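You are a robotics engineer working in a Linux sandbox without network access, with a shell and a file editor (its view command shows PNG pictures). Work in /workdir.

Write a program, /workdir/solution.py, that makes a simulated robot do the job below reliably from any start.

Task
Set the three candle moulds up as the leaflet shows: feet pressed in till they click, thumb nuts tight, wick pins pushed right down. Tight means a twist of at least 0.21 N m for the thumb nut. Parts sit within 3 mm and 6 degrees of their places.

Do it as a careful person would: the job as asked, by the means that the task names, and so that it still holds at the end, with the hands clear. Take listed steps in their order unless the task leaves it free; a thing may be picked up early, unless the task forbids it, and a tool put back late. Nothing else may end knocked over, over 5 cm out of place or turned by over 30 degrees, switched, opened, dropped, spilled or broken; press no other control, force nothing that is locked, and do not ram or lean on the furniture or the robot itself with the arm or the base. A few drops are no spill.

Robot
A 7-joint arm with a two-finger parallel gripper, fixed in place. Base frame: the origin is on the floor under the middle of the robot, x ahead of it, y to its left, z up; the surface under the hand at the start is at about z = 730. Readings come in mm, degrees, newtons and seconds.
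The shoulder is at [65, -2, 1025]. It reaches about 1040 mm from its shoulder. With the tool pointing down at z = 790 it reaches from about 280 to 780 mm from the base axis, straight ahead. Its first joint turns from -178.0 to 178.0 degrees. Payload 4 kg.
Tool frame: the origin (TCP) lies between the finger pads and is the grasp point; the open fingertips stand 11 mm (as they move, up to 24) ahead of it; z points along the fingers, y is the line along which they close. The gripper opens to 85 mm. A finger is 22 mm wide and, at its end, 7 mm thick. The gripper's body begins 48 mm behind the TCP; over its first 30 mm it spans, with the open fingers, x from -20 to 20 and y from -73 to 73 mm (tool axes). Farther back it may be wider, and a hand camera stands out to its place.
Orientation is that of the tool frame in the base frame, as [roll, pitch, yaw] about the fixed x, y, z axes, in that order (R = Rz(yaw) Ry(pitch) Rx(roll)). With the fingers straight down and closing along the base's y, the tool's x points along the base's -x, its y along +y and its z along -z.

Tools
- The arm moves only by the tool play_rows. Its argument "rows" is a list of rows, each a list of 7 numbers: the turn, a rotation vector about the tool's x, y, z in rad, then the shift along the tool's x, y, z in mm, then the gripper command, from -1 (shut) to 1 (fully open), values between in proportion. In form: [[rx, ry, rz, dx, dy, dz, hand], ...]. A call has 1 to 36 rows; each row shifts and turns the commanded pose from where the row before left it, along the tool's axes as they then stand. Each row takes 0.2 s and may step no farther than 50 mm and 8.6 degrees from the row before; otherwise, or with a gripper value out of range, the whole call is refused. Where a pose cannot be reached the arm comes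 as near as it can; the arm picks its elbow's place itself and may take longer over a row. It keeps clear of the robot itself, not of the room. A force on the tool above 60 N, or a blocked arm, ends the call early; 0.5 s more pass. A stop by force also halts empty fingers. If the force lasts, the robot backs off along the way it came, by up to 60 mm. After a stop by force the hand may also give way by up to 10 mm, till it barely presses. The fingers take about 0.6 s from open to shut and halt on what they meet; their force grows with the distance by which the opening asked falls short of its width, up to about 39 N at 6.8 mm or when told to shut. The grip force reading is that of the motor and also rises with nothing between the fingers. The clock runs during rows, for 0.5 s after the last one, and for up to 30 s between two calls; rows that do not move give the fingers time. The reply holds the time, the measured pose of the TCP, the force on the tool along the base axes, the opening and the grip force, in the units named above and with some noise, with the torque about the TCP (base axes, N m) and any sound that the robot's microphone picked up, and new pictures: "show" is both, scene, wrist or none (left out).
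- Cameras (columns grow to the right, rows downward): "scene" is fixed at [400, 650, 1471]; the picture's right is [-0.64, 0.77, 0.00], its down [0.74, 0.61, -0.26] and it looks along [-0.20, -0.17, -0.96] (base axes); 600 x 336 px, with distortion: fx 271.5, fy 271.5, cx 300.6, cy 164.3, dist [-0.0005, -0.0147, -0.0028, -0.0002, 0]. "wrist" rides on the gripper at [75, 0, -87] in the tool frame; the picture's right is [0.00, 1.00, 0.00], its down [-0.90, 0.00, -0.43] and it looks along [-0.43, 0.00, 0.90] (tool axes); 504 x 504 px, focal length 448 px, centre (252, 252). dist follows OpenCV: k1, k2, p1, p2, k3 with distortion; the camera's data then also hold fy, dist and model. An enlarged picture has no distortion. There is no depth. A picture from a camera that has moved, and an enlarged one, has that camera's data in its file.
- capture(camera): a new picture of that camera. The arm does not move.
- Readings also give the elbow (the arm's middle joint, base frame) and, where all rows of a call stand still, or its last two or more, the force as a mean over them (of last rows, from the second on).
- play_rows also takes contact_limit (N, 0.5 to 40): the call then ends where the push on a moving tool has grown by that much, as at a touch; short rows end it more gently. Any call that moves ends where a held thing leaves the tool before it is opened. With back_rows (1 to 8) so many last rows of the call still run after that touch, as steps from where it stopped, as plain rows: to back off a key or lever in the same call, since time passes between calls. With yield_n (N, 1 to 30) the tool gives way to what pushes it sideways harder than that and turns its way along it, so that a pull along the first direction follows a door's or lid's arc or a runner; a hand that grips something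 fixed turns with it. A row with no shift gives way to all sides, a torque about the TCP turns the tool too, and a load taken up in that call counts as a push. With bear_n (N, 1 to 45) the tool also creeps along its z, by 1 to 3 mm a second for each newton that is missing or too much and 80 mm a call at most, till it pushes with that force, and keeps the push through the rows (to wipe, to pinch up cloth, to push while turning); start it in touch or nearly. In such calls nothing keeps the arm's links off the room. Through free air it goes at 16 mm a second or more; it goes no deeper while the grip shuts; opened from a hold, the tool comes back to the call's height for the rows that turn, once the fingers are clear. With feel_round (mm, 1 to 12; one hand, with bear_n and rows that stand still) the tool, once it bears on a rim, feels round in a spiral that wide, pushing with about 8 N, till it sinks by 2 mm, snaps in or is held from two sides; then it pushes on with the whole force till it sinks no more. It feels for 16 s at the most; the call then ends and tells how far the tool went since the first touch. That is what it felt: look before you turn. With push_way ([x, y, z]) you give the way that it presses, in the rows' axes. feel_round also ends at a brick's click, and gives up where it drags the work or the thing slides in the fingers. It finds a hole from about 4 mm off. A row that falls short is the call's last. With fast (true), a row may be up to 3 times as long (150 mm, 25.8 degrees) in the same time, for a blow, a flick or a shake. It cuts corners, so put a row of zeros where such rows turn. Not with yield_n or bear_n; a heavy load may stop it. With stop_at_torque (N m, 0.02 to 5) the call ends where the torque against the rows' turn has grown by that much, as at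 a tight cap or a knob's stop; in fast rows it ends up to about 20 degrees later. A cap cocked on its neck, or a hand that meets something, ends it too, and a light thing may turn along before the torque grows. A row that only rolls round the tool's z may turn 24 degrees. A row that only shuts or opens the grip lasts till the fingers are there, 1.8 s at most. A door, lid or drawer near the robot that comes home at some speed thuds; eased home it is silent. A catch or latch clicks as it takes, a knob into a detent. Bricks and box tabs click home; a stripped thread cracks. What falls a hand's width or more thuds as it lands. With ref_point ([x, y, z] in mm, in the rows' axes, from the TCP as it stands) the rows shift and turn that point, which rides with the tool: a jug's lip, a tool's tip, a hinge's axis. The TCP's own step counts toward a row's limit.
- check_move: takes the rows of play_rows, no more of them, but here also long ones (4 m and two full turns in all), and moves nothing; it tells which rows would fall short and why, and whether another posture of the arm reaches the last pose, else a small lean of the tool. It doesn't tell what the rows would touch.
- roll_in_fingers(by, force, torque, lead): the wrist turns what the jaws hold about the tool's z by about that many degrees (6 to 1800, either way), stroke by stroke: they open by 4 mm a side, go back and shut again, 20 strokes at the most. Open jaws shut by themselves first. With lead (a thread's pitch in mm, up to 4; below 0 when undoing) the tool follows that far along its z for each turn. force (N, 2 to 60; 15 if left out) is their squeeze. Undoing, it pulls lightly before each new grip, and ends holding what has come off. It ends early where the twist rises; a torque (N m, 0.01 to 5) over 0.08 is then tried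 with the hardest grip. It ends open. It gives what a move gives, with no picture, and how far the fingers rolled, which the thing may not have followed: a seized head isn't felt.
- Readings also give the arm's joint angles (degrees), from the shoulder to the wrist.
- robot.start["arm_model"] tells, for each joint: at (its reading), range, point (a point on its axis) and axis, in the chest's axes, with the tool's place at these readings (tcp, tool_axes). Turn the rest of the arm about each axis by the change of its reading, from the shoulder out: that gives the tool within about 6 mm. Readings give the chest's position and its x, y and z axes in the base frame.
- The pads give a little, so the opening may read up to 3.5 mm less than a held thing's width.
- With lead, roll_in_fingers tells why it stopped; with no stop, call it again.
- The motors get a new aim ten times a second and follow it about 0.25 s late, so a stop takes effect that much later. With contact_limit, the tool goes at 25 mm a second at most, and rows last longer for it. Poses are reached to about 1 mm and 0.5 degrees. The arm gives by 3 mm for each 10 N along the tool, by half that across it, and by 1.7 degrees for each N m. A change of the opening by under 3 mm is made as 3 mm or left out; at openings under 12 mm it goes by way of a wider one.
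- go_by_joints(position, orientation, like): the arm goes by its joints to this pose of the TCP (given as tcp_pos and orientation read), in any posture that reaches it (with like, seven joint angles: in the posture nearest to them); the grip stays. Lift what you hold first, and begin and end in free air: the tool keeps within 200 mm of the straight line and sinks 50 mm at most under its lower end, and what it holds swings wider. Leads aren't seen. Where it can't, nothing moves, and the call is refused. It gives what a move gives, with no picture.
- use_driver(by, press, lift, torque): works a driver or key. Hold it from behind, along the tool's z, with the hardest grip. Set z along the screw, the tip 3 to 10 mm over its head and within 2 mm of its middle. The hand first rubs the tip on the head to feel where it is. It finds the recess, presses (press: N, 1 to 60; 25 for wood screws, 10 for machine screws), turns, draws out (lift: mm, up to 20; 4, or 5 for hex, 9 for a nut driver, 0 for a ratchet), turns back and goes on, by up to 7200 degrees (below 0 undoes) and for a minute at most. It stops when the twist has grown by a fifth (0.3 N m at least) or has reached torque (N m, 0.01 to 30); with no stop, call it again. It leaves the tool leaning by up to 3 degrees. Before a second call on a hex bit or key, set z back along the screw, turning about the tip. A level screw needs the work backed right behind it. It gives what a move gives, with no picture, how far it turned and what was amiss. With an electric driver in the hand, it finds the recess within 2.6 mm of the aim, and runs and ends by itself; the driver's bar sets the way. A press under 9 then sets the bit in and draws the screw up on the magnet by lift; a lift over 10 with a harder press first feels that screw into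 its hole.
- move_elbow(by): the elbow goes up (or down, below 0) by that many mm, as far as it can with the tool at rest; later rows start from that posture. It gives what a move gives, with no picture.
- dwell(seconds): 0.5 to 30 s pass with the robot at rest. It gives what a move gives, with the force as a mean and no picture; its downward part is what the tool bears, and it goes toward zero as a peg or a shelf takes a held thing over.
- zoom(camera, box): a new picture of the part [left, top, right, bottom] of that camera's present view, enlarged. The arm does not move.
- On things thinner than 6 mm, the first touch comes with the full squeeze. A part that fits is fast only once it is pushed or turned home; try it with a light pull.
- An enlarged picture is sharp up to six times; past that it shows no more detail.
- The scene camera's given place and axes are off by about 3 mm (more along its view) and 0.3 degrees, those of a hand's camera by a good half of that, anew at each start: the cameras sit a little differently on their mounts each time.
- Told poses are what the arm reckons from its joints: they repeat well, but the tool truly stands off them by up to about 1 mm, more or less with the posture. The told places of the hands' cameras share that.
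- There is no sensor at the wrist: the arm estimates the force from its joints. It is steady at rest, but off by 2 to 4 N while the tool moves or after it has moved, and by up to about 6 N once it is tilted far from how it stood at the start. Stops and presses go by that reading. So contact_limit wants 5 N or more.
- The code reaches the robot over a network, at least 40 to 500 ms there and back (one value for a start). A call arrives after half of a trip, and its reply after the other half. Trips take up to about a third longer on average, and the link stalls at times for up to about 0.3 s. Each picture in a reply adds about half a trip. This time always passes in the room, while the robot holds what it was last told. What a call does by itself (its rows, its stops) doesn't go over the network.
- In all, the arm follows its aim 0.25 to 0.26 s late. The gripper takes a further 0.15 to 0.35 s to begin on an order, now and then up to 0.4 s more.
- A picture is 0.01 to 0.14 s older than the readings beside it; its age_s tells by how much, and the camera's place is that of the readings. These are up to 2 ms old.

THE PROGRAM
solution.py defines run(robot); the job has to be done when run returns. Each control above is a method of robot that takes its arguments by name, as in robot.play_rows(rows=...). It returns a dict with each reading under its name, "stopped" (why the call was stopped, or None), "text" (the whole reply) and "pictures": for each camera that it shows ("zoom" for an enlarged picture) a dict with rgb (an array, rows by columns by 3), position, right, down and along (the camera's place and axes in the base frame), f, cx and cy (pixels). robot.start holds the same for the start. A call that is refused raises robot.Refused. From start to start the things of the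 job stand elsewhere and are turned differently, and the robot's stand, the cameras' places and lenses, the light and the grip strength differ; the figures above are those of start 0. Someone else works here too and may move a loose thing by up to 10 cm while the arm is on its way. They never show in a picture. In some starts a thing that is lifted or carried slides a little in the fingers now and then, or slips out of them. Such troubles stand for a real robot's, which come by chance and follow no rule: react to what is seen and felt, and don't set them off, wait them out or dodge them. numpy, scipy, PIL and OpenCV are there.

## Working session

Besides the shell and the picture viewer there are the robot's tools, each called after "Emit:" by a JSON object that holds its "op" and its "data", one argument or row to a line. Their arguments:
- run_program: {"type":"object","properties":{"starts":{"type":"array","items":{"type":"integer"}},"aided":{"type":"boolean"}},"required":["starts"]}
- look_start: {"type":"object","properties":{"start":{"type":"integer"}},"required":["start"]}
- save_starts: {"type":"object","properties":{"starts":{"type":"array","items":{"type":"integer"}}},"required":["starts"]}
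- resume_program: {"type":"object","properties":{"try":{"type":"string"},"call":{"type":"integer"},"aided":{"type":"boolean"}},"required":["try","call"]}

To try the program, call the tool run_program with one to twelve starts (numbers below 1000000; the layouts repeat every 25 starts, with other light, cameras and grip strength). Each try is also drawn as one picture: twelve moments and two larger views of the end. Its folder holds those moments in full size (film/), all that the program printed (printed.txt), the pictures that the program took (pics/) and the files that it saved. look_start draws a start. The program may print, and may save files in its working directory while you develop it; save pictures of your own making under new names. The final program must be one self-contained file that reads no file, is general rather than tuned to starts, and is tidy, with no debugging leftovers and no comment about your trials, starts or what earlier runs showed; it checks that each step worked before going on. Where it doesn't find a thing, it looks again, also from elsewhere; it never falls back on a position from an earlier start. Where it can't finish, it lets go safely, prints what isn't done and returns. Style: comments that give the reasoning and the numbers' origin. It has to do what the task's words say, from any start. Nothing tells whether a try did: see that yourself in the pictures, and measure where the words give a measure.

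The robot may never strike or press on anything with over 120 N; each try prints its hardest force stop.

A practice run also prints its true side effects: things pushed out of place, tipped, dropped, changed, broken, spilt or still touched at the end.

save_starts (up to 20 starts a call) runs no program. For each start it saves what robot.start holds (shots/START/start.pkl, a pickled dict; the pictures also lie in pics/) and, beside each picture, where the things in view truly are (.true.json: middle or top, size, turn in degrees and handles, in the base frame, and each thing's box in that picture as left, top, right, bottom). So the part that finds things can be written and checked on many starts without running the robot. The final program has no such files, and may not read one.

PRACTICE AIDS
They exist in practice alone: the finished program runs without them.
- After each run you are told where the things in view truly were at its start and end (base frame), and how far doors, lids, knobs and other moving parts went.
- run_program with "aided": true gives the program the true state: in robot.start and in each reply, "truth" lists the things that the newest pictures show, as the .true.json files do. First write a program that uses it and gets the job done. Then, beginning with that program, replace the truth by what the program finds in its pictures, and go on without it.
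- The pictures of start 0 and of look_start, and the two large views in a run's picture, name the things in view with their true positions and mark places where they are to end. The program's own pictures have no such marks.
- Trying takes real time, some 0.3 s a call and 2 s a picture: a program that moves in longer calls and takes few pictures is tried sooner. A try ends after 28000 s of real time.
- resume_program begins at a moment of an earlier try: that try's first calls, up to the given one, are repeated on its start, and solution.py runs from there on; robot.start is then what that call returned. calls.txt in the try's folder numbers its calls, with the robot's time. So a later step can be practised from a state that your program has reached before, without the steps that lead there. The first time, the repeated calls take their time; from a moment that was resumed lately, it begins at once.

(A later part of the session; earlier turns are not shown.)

```bash
cd /workdir && wc -l src/* && cat src/a_shapes.py src/b_vision.py
```

```text
  248 src/a_shapes.py
  201 src/b_vision.py
  246 src/c_arm.py
  314 src/d_scene.py
  293 src/e_search.py
  564 src/f_job.py
 1866 total
"""Sets up the candle mould set as its leaflet shows: feet, tubes, bridge, thumb nuts, wick pins.

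Every part has a known shape, whose edges are fitted to pictures of the hand's camera. A part is
measured where it lies, again in the fingers, and its place is measured just before it goes in.
Parts that lie on their side, lean, or are too far off for an upright hand are first stood on a
free spot of the board. Units are mm, degrees and newtons; a pose is a 4 x 4 matrix in the base
frame.
"""
import itertools
import re
from collections import Counter
from contextlib import suppress
from functools import cached_property, partial
from typing import NamedTuple

import cv2
import numpy as np
from scipy import ndimage
from scipy.spatial import cKDTree
from scipy.spatial.transform import Rotation

# ------------------------------------------------------------------------------------------------
# Poses
# ------------------------------------------------------------------------------------------------

UP = np.array([0.0, 0.0, 1.0])
EYE = np.eye(3)
DOWN = np.diag([1.0, -1.0, -1.0])   # the tool pointing down, its camera on the +x side


def first(items):
    return items[0]


def unit(v):
    return v / np.maximum(np.linalg.norm(v, axis=-1, keepdims=True), 1e-9)


def wrap(angle):
    return (angle + 180) % 360 - 180


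def turn(axis, angle):
    """Rotation matrix about an axis (a vector, or 0, 1, 2 for x, y, z)."""
    axis = EYE[axis] if isinstance(axis, int) else unit(np.asarray(axis, float))
    return cv2.Rodrigues(axis * np.radians(angle))[0]


def pose(place=(0, 0, 0), axes=EYE):
    T = np.eye(4)
    T[:3, :3], T[:3, 3] = axes, place
    return T


def inverse(T):
    return pose(-T[:3, :3].T @ T[:3, 3], T[:3, :3].T)


def apply(T, points):
    return np.asarray(points) @ T[:3, :3].T + T[:3, 3]


def shifted(T, by):
    return pose(T[:3, 3] + by, T[:3, :3])


def backed(T, by):
    return shifted(T, -by * T[:3, 2])


def turned(T, R, about):
    return pose(R @ (T[:3, 3] - about) + about, R @ T[:3, :3])


def angle_between(a, b):
    return np.degrees(np.arccos(np.clip(unit(a) @ unit(b), -1, 1)))


def distance(A, B):
    return np.linalg.norm(A[:3, 3] - B[:3, 3])


def turn_between(A, B):
    return np.degrees(np.arccos(np.clip((np.trace(A[:3, :3].T @ B[:3, :3]) - 1) / 2, -1, 1)))


def heading(v):
    return np.degrees(np.arctan2(v[1], v[0]))


def swing(a, b):
    """The smallest rotation that takes direction a to direction b."""
    axis = np.cross(a, b)
    return turn(axis if np.linalg.norm(axis) > 1e-9 else 0, angle_between(a, b))


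def levelled(T, z):
    return pose([*T[:2, 3], z], turn(2, heading(T[:3, 0])))


def grid(T, half, step):
    """Points that fill a rectangle with these half sides, round the origin of the frame T."""
    x, y = (np.arange(-h, h + 0.01, step) for h in np.broadcast_to(half, 2))
    return apply(T, np.stack(np.meshgrid(x, y, [0.0], indexing="ij"), axis=-1).reshape(-1, 3))


# ------------------------------------------------------------------------------------------------
# Shapes. All sizes were measured in enlarged pictures of the parts, to about 0.2 mm. A shape's
# origin is the middle of its underside, as it stands in the finished set.
# ------------------------------------------------------------------------------------------------

TABLE_Z = 730.0
BOARD_THICK = 9.0
BOARD_Z = TABLE_Z + BOARD_THICK
BOARD_HALF = np.array([290.0, 170.0])
PLATE_HALF = np.array([137.0, 39.8])
PLATE_THICK = 12.0
SEAT_HIGH = 6.0
FLANGE_HIGH = 17.0
FOOT_HIGH = 28.0
TUBE_LONG = 80.0
POST_X = 124.0
POST_TOP = 140.3
BRIDGE_THICK = 14.0
BRIDGE_Z = PLATE_THICK + FLANGE_HIGH + TUBE_LONG    # the bridge lies on the tubes
NUT_HIGH = 16.0
THREAD_LEAD = 1.25                                  # the posts are M8
THREAD_RUN = 7.4                                    # a nut's way to the bridge, by counting turns
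PIN_ROD = 100.0
PIN_LONG = 121.0
HOLDER_HIGH = 40.0
HOLDER_PLACE = (0, 134, BOARD_THICK)                # the pins' holder is fixed to the board
HOLDER_HOLES = (-60, 0, 60)
ROUND = 32                                          # sides that stand for a circle

# For each mould: its sides, half its flange's width, and its seat's place along the plate.
MOULDS = {"square": (4, 24.5, -75.0), "round": (ROUND, 27.0, 0.0), "six-sided": (6, 26.5, 75.0)}


def lathe(sides, profile, creases=(), ribs=(), x=0.0, stretch=(1, 1)):
    """Faces and edges of a many-sided body with this profile of (half width, height) pairs.

    The rings listed in creases, and the corners along the stretches listed in ribs, always show
    in a picture. Other edges have too little contrast, and count only where they form an outline.
    """
    a = 2 * np.pi * (np.arange(sides) + (0.5 if sides % 4 == 0 else 0)) / sides
    ring = np.c_[np.cos(a), np.sin(a)] / np.cos(np.pi / sides) * stretch
    V = np.array([np.c_[ring * r + [x, 0], np.full(sides, z)] for r, z in profile])
    W = np.roll(V, -1, axis=1)
    faces = np.stack([V[:-1], W[:-1], W[1:], V[1:]], axis=2)
    N = unit(np.cross(faces[:, :, 2] - faces[:, :, 0], faces[:, :, 3] - faces[:, :, 1]))
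    edges = [(V[i, k], W[i, k], N[i - 1, k], N[i, k], i in creases)
             for i in range(1, len(profile) - 1) for k in range(sides)]
    edges += [(V[i, k], V[i + 1, k], N[i, k - 1], N[i, k], i in ribs and sides <= 6)
              for i in range(len(profile) - 1) for k in range(sides)]
    return faces.reshape(-1, 4, 3), [e for e in edges if e[2] @ e[3] < 0.9999]


def block(half, high, **marks):
    return lathe(4, [(0, 0), (1, 0), (1, high), (0, high)], stretch=half, **marks)


def hole(radius, x, z, side):
    """The mouth of a hole in a face at height z that looks up (side 1) or down (side -1)."""
    profile = [(radius + 0.1, z), (radius, z), (radius, z - 0.1 * side)][::side]
    return lathe(16, profile, creases=[1], x=x)


def face_points(face, gap):
    a, b, c, d = face
    u = np.linspace(0, 1, 2 + int(max(np.linalg.norm([b - a, c - d], axis=1)) / gap))[:, None, None]
    v = np.linspace(0, 1, 2 + int(np.linalg.norm(d - a) / gap))[:, None]
    return ((a + u * (b - a)) * (1 - v) + (d + u * (c - d)) * v).reshape(-1, 3)


def thinned(points, cell):
    """One point for each cube of this size: the one farthest out from the points' middle."""
    points = points[np.argsort(-np.linalg.norm(points - points.mean(axis=0), axis=1))]
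    return points[np.unique(np.round(points / cell), axis=0, return_index=True)[1]]


class Shape:
    """Faces that hide things, points along the edges, and a cloud of points on the surface."""

    def __init__(self, pieces, gap=2.0):
        self.pieces = pieces
        self.faces = np.concatenate([faces for faces, _ in pieces])
        a, b, n1, n2, crease = map(np.array, zip(*[e for _, edges in pieces for e in edges]))
        counts = np.maximum(1, np.round(np.linalg.norm(b - a, axis=1) / gap)).astype(int)
        i = np.repeat(np.arange(len(a)), counts)
        t = np.concatenate([(np.arange(n) + 0.5) / n for n in counts])
        self.points = a[i] + t[:, None] * (b - a)[i]
        self.tangents, self.crease = unit(b - a)[i], crease[i]
        self.normals = n1[i], n2[i]
        corners = self.faces.reshape(-1, 3)
        self.low, self.high = corners.min(axis=0), corners.max(axis=0)
        self.middle = (self.low + self.high) / 2
        self.radius = np.linalg.norm(corners - self.middle, axis=1).max()
        self.cloud = thinned(np.concatenate([face_points(face, 3) for face in self.faces]), 4)


def joined(members):
    """One shape made of several, each given with its pose."""
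    return Shape([(apply(T, faces), [(*apply(T, [a, b]), T[:3, :3] @ n1, T[:3, :3] @ n2, crease)
                                     for a, b, n1, n2, crease in edges])
                  for shape, T in members for faces, edges in shape.pieces], gap=2.5)


def foot_shape(sides, r):
    spigot = r - 6.5
    return Shape([lathe(sides, [(0, 0), (r - 0.8, 0), (r, 0.8), (r, FLANGE_HIGH),
                                (spigot, FLANGE_HIGH), (spigot, 23.9), (spigot - 2.5, FOOT_HIGH),
                                (12, FOOT_HIGH), (2.55, 16.6), (2.55, 0), (3, 0)],
                        creases=[3, 4, 6, 7, 8, 9], ribs=[2])])


def tube_shape(sides, r):
    outer, inner = r - 3, r - 6
    return Shape([lathe(sides, [(inner, 1), (inner, 0), (outer, 0), (outer, TUBE_LONG),
                                (inner, TUBE_LONG), (inner, 1)], creases=[1, 2, 3, 4], ribs=[2])])


def plate_shape():
    z, top = PLATE_THICK, PLATE_THICK + SEAT_HIGH
    seats = [lathe(sides, [(r + 4, z), (r + 3.6, z), (r + 3.6, top), (r + 3.1, top),
                           (r + 0.6, top - 2.3), (r + 0.6, z), (r, z)], creases=[1, 5], x=x)
             for sides, r, x in MOULDS.values()]
    posts = [lathe(16, [(3.85, z), (3.85, POST_TOP - 0.9), (3, POST_TOP), (0, POST_TOP)],
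                   creases=[2], x=x) for x in (-POST_X, POST_X)]
    return Shape(seats + posts + [block(PLATE_HALF, z - 0.5)], gap=3)


def bridge_shape():
    holes = [(4.25, -POST_X), (4.25, POST_X)] + [(2.1, x) for _, _, x in MOULDS.values()]
    return Shape([block((137.5, 12), BRIDGE_THICK, creases=[1, 2])]
                 + [hole(r, x, z, side) for r, x in holes
                    for z, side in ((BRIDGE_THICK, 1), (0, -1))], gap=3)


PLATE = plate_shape()
BRIDGE = bridge_shape()
BOARD = Shape([block(BOARD_HALF, BOARD_THICK)], gap=8)
HOLDER = Shape([block((85, 15), HOLDER_HIGH)], gap=3)
NUT = Shape([lathe(12, [(4.2, 2), (4.2, 1.2), (5.3, 0), (7.9, 0), (7.9, 5.8), (13.5, 5.8),
                        (14.5, 6.8), (14.5, 15), (13.5, NUT_HIGH), (4.4, NUT_HIGH), (4.2, 2)],
                   creases=[1, 3, 6, 8, 9])], gap=1.5)
PIN = Shape([lathe(24, [(0, 0), (2, 0), (2, PIN_ROD), (5.8, PIN_ROD), (7.4, 101),
                        (7.4, 116.5), (5, PIN_LONG), (0, PIN_LONG)], creases=[6])])


# ------------------------------------------------------------------------------------------------
# Fitting a shape to pictures
# ------------------------------------------------------------------------------------------------

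class View:
    """A picture, its camera's pose, and the faces (fingers, other parts) that hide things in it."""

    def __init__(self, picture, hand=np.zeros((0, 4, 3))):
        self.rgb = picture["rgb"]
        self.f = picture["f"]
        self.centre = np.array([picture["cx"], picture["cy"]]) - 0.5    # counted in pixel middles
        u, _, vt = np.linalg.svd(np.c_[picture["right"], picture["down"], picture["along"]])
        self.told = self.camera = pose(picture["position"], u @ vt)
        self.hand = self.cover = hand
        self.smooth = cv2.GaussianBlur(self.rgb.astype(np.float32), (0, 0), 0.8)
        self.fields, self.shade = {}, None      # kept for directions() and shade()

    @property
    def eye(self):
        return self.camera[:3, 3]

    def project(self, points):
        q = (points - self.eye) @ self.camera[:3, :3]
        return q[..., :2] / np.maximum(q[..., 2:], 1.0) * self.f + self.centre

    def contains(self, pixels, border=3):
        size = np.array(self.rgb.shape[1::-1])
        return ((pixels >= border) & (pixels <= size - 1 - border)).all(axis=-1)

    def scale(self, point):
        """Pixels per mm at this point."""
        return self.f / max((point - self.eye) @ self.camera[:3, 2], 1.0)

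    @cached_property
    def clear(self):
        """1 where the picture shows the room, 0 where it shows the fingers."""
        mask = np.ones(self.rgb.shape[:2], np.float32)
        for face in self.project(self.hand):
            cv2.fillConvexPoly(mask, np.round(face).astype(np.int32), 0)
        return cv2.erode(mask, np.ones((7, 7)))

    def directions(self, point):
        """The edges' direction as (cos, sin) of its double angle, spread over 2 mm at this point."""
        blur = max(2, round(2 * min(self.scale(point), 4)))
        if blur not in self.fields:
            image = np.sqrt(self.smooth) * 16       # evens out contrast between light and shade
            gx, gy = (cv2.Sobel(image, -1, *d, scale=1 / 8) for d in ((1, 0), (0, 1)))
            weight = self.clear / ((gx * gx + gy * gy).sum(axis=2) + 5.0 ** 2)  # grain is below 5
            field = np.dstack([(gx * gx - gy * gy).sum(axis=2), 2 * (gx * gy).sum(axis=2)])
            self.fields[blur] = cv2.GaussianBlur(field * weight[..., None], (0, 0), blur) * blur / 2
        return self.fields[blur]

    @cached_property
    def tint(self):
        """Red and blue against green, as logarithms. Unlike brightness, exposure leaves it alone."""
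        light = np.log(self.smooth + 6)
        return light[..., [0, 2]] - light[..., [1]]

    def sees(self, points):
        """Which of these points lie in the picture, and not behind the fingers."""
        return pick_up(self.clear, self.project(points)) > 0


def sample(image, pixels):
    """The image's values at a 2D array of pixel places; zero outside it."""
    return cv2.remap(image, pixels.astype(np.float32), None, cv2.INTER_LINEAR)


def pick_up(image, pixels):
    """The image's values at a list of pixel places, however long; zero outside it."""
    x, y = np.round(np.clip(pixels, -1, image.shape[1::-1])).astype(int).T
    return np.pad(image, [(0, 1), (0, 1)] + [(0, 0)] * (image.ndim - 2))[y, x]


def hidden(points, eye, faces):
    """Which points lie at least half a millimetre behind one of these convex faces."""
    faces = (faces - eye).astype(np.float32)
    normals = np.cross(faces[:, 2] - faces[:, 0], faces[:, 3] - faces[:, 1])
    depths = (normals * faces[:, 0]).sum(axis=1)
    front = depths < 0
    if not front.any() or not len(points):
        return np.zeros(len(points), bool)
    faces, rays = faces[front], (points - eye).astype(np.float32)
    rays *= 1 - 0.5 / np.linalg.norm(rays, axis=1, keepdims=True)
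    behind = rays @ normals[front].T < depths[front]
    for k in range(4):
        behind &= rays @ np.cross(faces[:, k], faces[:, (k + 1) % 4]).T <= 0
    return behind.any(axis=1)


def outline(shape, T, view, clip=True):
    """The edge points that the view should show: their indices, pixels, and normals in it."""
    eye = apply(inverse(T), view.eye)
    a, b = (((eye - shape.points) * n).sum(axis=1) > 0 for n in shape.normals)
    i = np.flatnonzero(np.where(shape.crease, a | b, a != b))
    if clip:
        i = i[view.contains(view.project(apply(T, shape.points[i])))]
        i = i[~hidden(apply(T, shape.points[i]), view.eye, view.cover)]
    i = i[~hidden(shape.points[i], eye, shape.faces)]
    pixels = view.project(apply(T, shape.points[i]))
    along = view.project(apply(T, shape.points[i] + 0.1 * shape.tangents[i])) - pixels
    # Edges that run toward the camera crowd into a few pixels and would count many times over.
    keep = np.linalg.norm(along, axis=1) > 0.025 * view.scale(apply(T, shape.middle))
    return i[keep], pixels[keep], unit(along[keep])[:, ::-1] * [1, -1]


def edge_offsets(view, pixels, normals, reach):
    """For each pixel, how far along its normal a clear edge lies; nan where there is none."""
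    steps = np.arange(-reach - 2, reach + 3)
    line = pixels[:, None] + steps[None, :, None] * normals[:, None]
    aside = normals[:, None, ::-1] * [1.5, -1.5]
    left, middle, right = (sample(view.smooth, line + k * aside) for k in (-1, 0, 1))
    profile = (left + middle + right) / 3
    slope = np.linalg.norm(profile[:, 2:] - profile[:, :-2], axis=2) / 2
    slant = np.linalg.norm(right - left, axis=2)[:, 2:-2] / 3
    before, here, after = slope[:, :-2], slope[:, 1:-1], slope[:, 2:]
    # An edge is a peak of the slope above the grain, and runs within 30 degrees of the model's.
    peak = (here >= before) & (here > after) & (here > 2.0) & (slant < 0.6 * here + 0.5)
    merit = peak * np.minimum(here, 7.0) * np.exp(-1.5 * (steps[2:-2] / reach) ** 2)
    rows, best = np.arange(len(pixels)), merit.argmax(axis=1)
    before, here, after = before[rows, best], here[rows, best], after[rows, best]
    offsets = steps[best + 2] + 0.5 * (before - after) / np.minimum(before - 2 * here + after, -1e-6)
    return np.where(merit[rows, best] > 0, offsets, np.nan)


def edge_equations(shape, T, view, reach, about):
    """Each matched edge point's miss in mm, and how a small shift and turn would close it.

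    Returns the rows, the misses, their weights, and how many points the view should show.
    """
    i, pixels, normals = outline(shape, T, view)
    if not len(i):
        return np.zeros((0, 6)), np.zeros(0), np.zeros(0), 0
    scale = view.scale(apply(T, shape.middle))
    reach = max(2, round(reach * scale))
    offsets = edge_offsets(view, pixels, normals, reach)
    ok = np.isfinite(offsets)
    points, normals = apply(T, shape.points[i[ok]]), normals[ok]
    across = np.c_[normals, -((pixels[ok] - view.centre) * normals).sum(axis=1) / view.f]
    across = across @ view.camera[:3, :3].T
    scales = view.f / ((points - view.eye) @ view.camera[:3, 2])
    # A point is good to about 0.7 px, but its neighbours share part of its error.
    weights = 1 / ((1.5 / scales) ** 2 + 0.3 ** 2) / (1 + (offsets[ok] / (0.35 * reach)) ** 2)
    rows = np.c_[across, np.cross(points - about, across)]
    return rows, offsets[ok] / scales, weights, len(i)


def agreement(shape, T, views):
    """The share of the shape's edge points that have an edge under them, and their number."""
    hits = count = 0
    for view in views:
        _, pixels, normals = outline(shape, T, view)
        if len(pixels):
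            slack = max(1.0, 0.4 * view.scale(apply(T, shape.middle)))
            hits += (abs(edge_offsets(view, pixels, normals, int(slack) + 1)) < slack).sum()
            count += len(pixels)
    return hits / max(count, 1), count


FREE = (8, 8, 8, 15, 15, 15)            # how far a guess may be off: along and about x, y, z
FLAT = (8, 8, 0.01, 0.01, 0.01, 15)     # the same for a thing that stands on a known surface


def fit(shape, T, views, doubt=FREE, reaches=(3, 3, 2, 1.5, 1, 0.7, 0.7), axes=EYE, about=None):
    """Moves the pose T till the shape's edges lie on those in the views.

    doubt is given in these axes, for turns about this point of the shape. reaches is how far
    from the model, in mm, each round looks for edges.
    """
    about = shape.middle if about is None else about
    frame = np.kron(np.eye(2), axes)
    prior = frame @ np.diag(1 / np.r_[doubt[:3], np.radians(doubt[3:])] ** 2) @ frame.T
    moved = np.zeros(6)
    for reach in reaches:
        pivot = apply(T, about)
        found = [edge_equations(shape, T, view, reach, pivot)[:3] for view in views]
        rows, misses, weights = map(np.concatenate, zip(*found))
        step = np.linalg.solve(rows.T @ (rows * weights[:, None]) + prior,
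                               rows.T @ (weights * misses) - prior @ moved)
        moved += step
        T = shifted(turned(T, cv2.Rodrigues(step[3:])[0], pivot), step[:3])
    return T


def refit(shape, T, views, others, enough, doubt, **options):
    """Fits from the guess T, and if less than enough of the edges agree, from those of others().

    Returns the share that agrees, and the pose. Another fit has to be clearly better, and gains
    nothing by moving edges out of sight.
    """
    T = fit(shape, T, views, doubt, **options)
    best, count = agreement(shape, T, views)
    needed = best + 0.04
    for guess in others() if best < enough else []:
        guess = fit(shape, guess, views, doubt, **options)
        share, shown = agreement(shape, guess, views)
        if share * min(shown / max(count, 1), 1) > needed:
            best, T, needed = share, guess, share * min(shown / max(count, 1), 1)
    return best, T
```

```bash
cd /workdir && cat src/c_arm.py
```

```text
# ------------------------------------------------------------------------------------------------
# The arm and the hand
# ------------------------------------------------------------------------------------------------

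# From robot.start["arm_model"]. The arm is straight at 735 mm; its wrist bends by 117 degrees and
# rolls by 175 at the most. The limits here leave room for small corrections.
SHOULDER = np.array([60.0, 0.0, 1025.0])
UPPER_ARM, FOREARM, WRIST_TO_TCP = 420.8, 314.4, 309.5
SHORTEST, LONGEST, BEND_LIMIT, TWIST_LIMIT = 250.0, 732.0, 113.0, 155.0
LEAN_LIMIT = 58.0       # leaning farther from upright, the hand's body would come down on things
WIDE_OPEN = 85.0
CLEAR_Z = 1070.0        # above everything: the leaflet's top is at 1000
CAMERA = pose((75, 0, -87), turn(2, 90) @ turn(0, -25.5))   # in the tool, as the manual gives it


class Trouble(Exception):
    """A step did not go as it should."""


class FellShort(Trouble):
    """The arm didn't get to a pose that should be in its reach."""


class PlateMoved(Trouble):
    """The base plate isn't where it was."""


def fingertip(opening):
    """How far the fingertips stand ahead of the TCP. The fingers swing on links 57.5 mm long."""
    return np.sqrt(57.5 ** 2 - (opening / 2 - 5.5) ** 2) - 33


def hand_boxes(opening):
    """Boxes round the hand in tool axes, as x, y and z ranges, measured in pictures of it."""
    tip, y = fingertip(opening), opening / 2
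    finger = [[(-11, 11), (y, y + 7.5), (tip - 38, tip)],           # pad
              [(-8, 8), (y + 7, y + 15), (tip - 38, tip - 7)],      # its backing
              [(-16, 16), (y - 3, y + 31), (tip - 56, tip - 36)],   # knuckle
              [(-20, 20), (0, max(y + 31, 66)), (-98, tip - 56)]]   # links
    other = [[x, (-far, -near), z] for x, (near, far), z in finger]
    body = [[(-20, 20), (-40, 40), (-98, -48)],                     # palm
            [(-38, 38), (-38, 38), (-300, -95)],                    # motor and wrist
            [(-55, -37), (-17, 17), (-120, -84)],                   # box on the motor's back
            [(62, 98), (-17, 17), (-116, -82)],                     # camera
            [(38, 64), (-10, 10), (-126, -103)],                    # its bracket
            [(37, 82), (-47, 47), (-162, -135)]]                    # housing on the wrist
    return np.array(finger + other + body, float)


def box_corners(boxes):
    return np.stack([boxes[:, [0, 1, 2], pick] for pick in itertools.product((0, 1), repeat=3)], 1)


def box_faces(boxes):
    sides = [[0, 1, 3, 2], [4, 6, 7, 5], [0, 4, 5, 1], [2, 3, 7, 6], [0, 2, 6, 4], [1, 5, 7, 3]]
    return box_corners(boxes)[:, sides].reshape(-1, 4, 3)


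def to_course(T, roll=0.0):
    """A pose as the wrist's place, the tool's lean, and its twist against the arm's heading.

    The twist is about the last joint's angle, and is given within half a turn of roll. Straight
    lines in these numbers stay in reach and don't wind that joint past its stop.
    """
    wrist, lean = T[:3, 3] - WRIST_TO_TCP * T[:3, 2], swing(-UP, T[:3, 2])
    twist = heading(lean.T @ T[:3, 0]) - heading(wrist - SHOULDER)
    return np.r_[wrist, cv2.Rodrigues(lean)[0].ravel()[:2], roll + wrap(twist - roll)]


def from_course(course):
    R = (cv2.Rodrigues(np.r_[course[3:5], 0])[0]
         @ turn(2, course[5] + heading(course[:3] - SHOULDER)) @ DOWN)
    return pose(course[:3] + WRIST_TO_TCP * R[:, 2], R)


def strain(T):
    """How awkward a pose is for the arm with its elbow up; infinite if it is out of reach."""
    if -T[2, 2] < np.cos(np.radians(LEAN_LIMIT)):
        return np.inf
    course = to_course(T)
    out, twist, lean = course[:3] - SHOULDER, abs(course[5]), angle_between(T[:3, 2], -UP)
    stretch = np.linalg.norm(out)
    if not SHORTEST < stretch < LONGEST or twist > TWIST_LIMIT:
        return np.inf
    droop = np.arccos((stretch ** 2 + FOREARM ** 2 - UPPER_ARM ** 2) / (2 * stretch * FOREARM))
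    aside = unit(np.cross(UP, out))
    forearm = turn(aside, np.degrees(droop)) @ unit(out)
    bend = angle_between(forearm, T[:3, 2])
    if bend > BEND_LIMIT:
        return np.inf
    inward = 90 - angle_between(np.cross(aside, forearm), T[:3, 2])     # near 0 it may turn over
    return (max(stretch - 705, 0) / 4 + max(290 - stretch, 0) / 10 + max(twist - 100, 0) / 25
            + max(bend - 102, 0) / 5 + np.clip(15 - inward, 0, 25) / 5 + (lean / 25) ** 2)


def within_stretch(course, stretch=720.0):
    """The course point, drawn in toward the robot if the arm would be too short for it."""
    out = course[:3] - SHOULDER
    share = np.sqrt(stretch ** 2 - out[2] ** 2) / np.hypot(*out[:2])
    return np.r_[SHOULDER[:2] + out[:2] * min(share, 1), course[2:]]


def steps_between(a, b, step=36.0):
    """Poses from course point a to b, at most this many mm and 7.5 degrees apart."""
    for count in itertools.count(1):
        poses = [from_course(a + (b - a) * t) for t in np.linspace(0, 1, count + 1)]
        if all(np.linalg.norm(A[:3, 3] - B[:3, 3]) <= step and turn_between(A, B) <= 7.5
               for A, B in itertools.pairwise(poses)):
            return poses[1:]


def overview(point):
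    """The tool's pose from which the camera looks down on a point, 430 mm away and above all things.

    The point shows a little above the picture's middle, clear of the fingers. The camera looks
    straight down at 550 mm from the shoulder, and inward or outward elsewhere, as the arm allows.
    """
    out = point[:2] - SHOULDER[:2]
    pitch = np.clip(25.5 + (np.linalg.norm(out) - 550) / 25, 12, 42)
    R = turn(2, heading(out)) @ DOWN @ turn(1, pitch)
    T = pose(np.r_[point[:2], TABLE_Z + 30] - R @ apply(CAMERA, [0, -40, 430]), R)
    return from_course(within_stretch(to_course(T)))


class Arm:
    """The robot's controls in terms of poses. Every move is reckoned from the measured pose."""

    def __init__(self, robot):
        self.robot = robot
        self.opening = WIDE_OPEN
        self.mount = np.eye(4)      # how the camera truly sits against its told place
        self.offset = np.eye(4)     # from the tool's told pose to the one that the camera's implies
        self.sounds = []
        self.read(robot.start)

    def read(self, reply):
        axes = Rotation.from_euler("xyz", reply["orientation"], degrees=True).as_matrix()
        self.told = pose(reply["tcp_pos"], axes)
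        self.tool = self.told @ self.offset
        self.sounds += re.findall("snap|click|pop|thud|crack", str(reply.get("heard")))
        self.joints = *_, forearm, bend, self.roll = reply["joint angles"]
        self.turned_over = bend < 0 and abs(forearm) > 90
        self.width, self.stopped = reply["gripper_width"], reply["stopped"]
        return self.stopped

    def follow(self, poses, **options):
        """Plays a row to each pose. Returns why the arm stopped early, if it did."""
        rows = []
        for A, B in itertools.pairwise([self.tool] + poses):
            step = inverse(A) @ B
            rows.append([*map(float, Rotation.from_matrix(step[:3, :3]).as_rotvec()),
                         *map(float, step[:3, 3]), float(self.opening / WIDE_OPEN * 2 - 1)])
        for start in range(0, len(rows), 36):
            if self.read(self.robot.play_rows(rows=rows[start:start + 36], **options)):
                break
        return self.stopped

    def line(self, goal, step=20.0, **options):
        """Moves straight to a nearby pose, this many mm a row."""
        shift = goal[:3, 3] - self.tool[:3, 3]
        spin = Rotation.from_matrix(goal[:3, :3] @ self.tool[:3, :3].T).as_rotvec()
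        count = int(max(np.linalg.norm(shift) / step, np.degrees(np.linalg.norm(spin)) / 6)) + 1
        poses = [pose(self.tool[:3, 3] + shift * t, cv2.Rodrigues(spin * t)[0] @ self.tool[:3, :3])
                 for t in np.arange(1, count + 1) / count]
        return self.follow(poses, **options)

    def shift(self, by, **options):
        return self.line(shifted(self.tool, by), **options)

    def glide(self, goal, heights):
        """Comes down on a pose through these heights above it.

        The joints' friction leaves each move about 0.5 mm off, partly by chance. Making up only
        part of the miss in each step evens that out, where making up all of it would swing.
        """
        self.line(shifted(goal, heights[0] * UP))
        for height in heights[1:]:
            self.shift((goal[:3, 3] - self.tool[:3, 3]) * [0.6, 0.6, 1] + height * UP)

    def retreat(self, by):
        """Draws the open hand back. The robot may take that for the loss of a part, and stop once."""
        goal = backed(self.tool, by)
        if self.line(goal):
            self.line(goal)

    def pose_at(self, joints):
        """The tool's pose at these joint angles."""
        start = self.robot.start
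        model = start["arm_model"]
        T = pose(model["tcp"], np.transpose(model["tool_axes"]))
        for i in reversed(range(7)):
            T = turned(T, turn(model["axis"][i], joints[i] - model["at"][i]), model["point"][i])
        return pose(start["chest position"], np.transpose(start["chest axes"])) @ T

    def untangle(self):
        """Goes up, and by the joints into the usual posture: elbow up, wrist bent down.

        The elbow may swing aside till the wrist meets its stops, and a wrist that passes through
        straight may turn over. That can only be undone by way of a straight wrist, and in short
        hops, as the robot won't stray far from a straight line.
        """
        self.shift(max(CLEAR_Z - self.tool[2, 3], 0) * UP)
        ahead = heading(self.tool[:3, 3] - SHOULDER)
        forearm, roll = np.clip(self.joints[4::2], -150, 150)
        stages = np.array([self.joints, [ahead, 0, 0, 105, forearm, 0, roll],
                           [ahead, 0, 0, 105, 0, 10, 0], [ahead, 15, 0, 90, 0, 75, 0]])
        hops = [joints for a, b in itertools.pairwise(stages)
                for joints in np.linspace(a, b, int(abs(b - a).max() / 20) + 2)[1:]]
        if min(self.pose_at(joints)[2, 3] for joints in hops) < 960:    # it may sink by 50 mm more
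            return
        for joints in hops:
            T = self.pose_at(joints)
            angles = Rotation.from_matrix(T[:3, :3]).as_euler("xyz", degrees=True)
            with suppress(self.robot.Refused):
                self.read(self.robot.go_by_joints(position=T[:3, 3].tolist(),
                                                  orientation=angles.tolist(), like=joints.tolist()))

    def grip(self, opening):
        self.opening = float(np.clip(opening, 0, WIDE_OPEN))
        self.follow([self.tool])

    def screw(self, angle, torque):
        """Turns a nut on. Returns how far the fingers went, and whether this twist stopped them."""
        reply = self.robot.roll_in_fingers(by=float(angle), torque=torque, lead=THREAD_LEAD)
        return reply["fingers rolled"], "torque asked" in str(self.read(reply))

    def look(self, at=None):
        """A view from the hand's camera, or one enlarged four times round this point."""
        if at is None:
            picture = self.robot.capture(camera="wrist")["pictures"]["wrist"]
        else:
            x, y, z = apply(inverse(self.tool @ CAMERA), at)
            corner = np.clip(np.array([x, y]) / z * 448 + 252 - 63, 0, 504 - 126).astype(int)
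            box = [*corner.tolist(), *(corner + 126).tolist()]
            picture = self.robot.zoom(camera="wrist", box=box)["pictures"]["zoom"]
        view = View(picture)
        view.camera = view.told @ self.mount
        # The told poses of tool and camera differ by up to 1 mm, by the posture. Things are
        # measured from the camera's, so the tool's is brought into line with that.
        if at is None:
            self.tool = view.told @ inverse(CAMERA)
            self.offset = inverse(self.told) @ self.tool
        view.hand = view.cover = apply(self.tool, box_faces(hand_boxes(self.width)[:8]))
        return view
```

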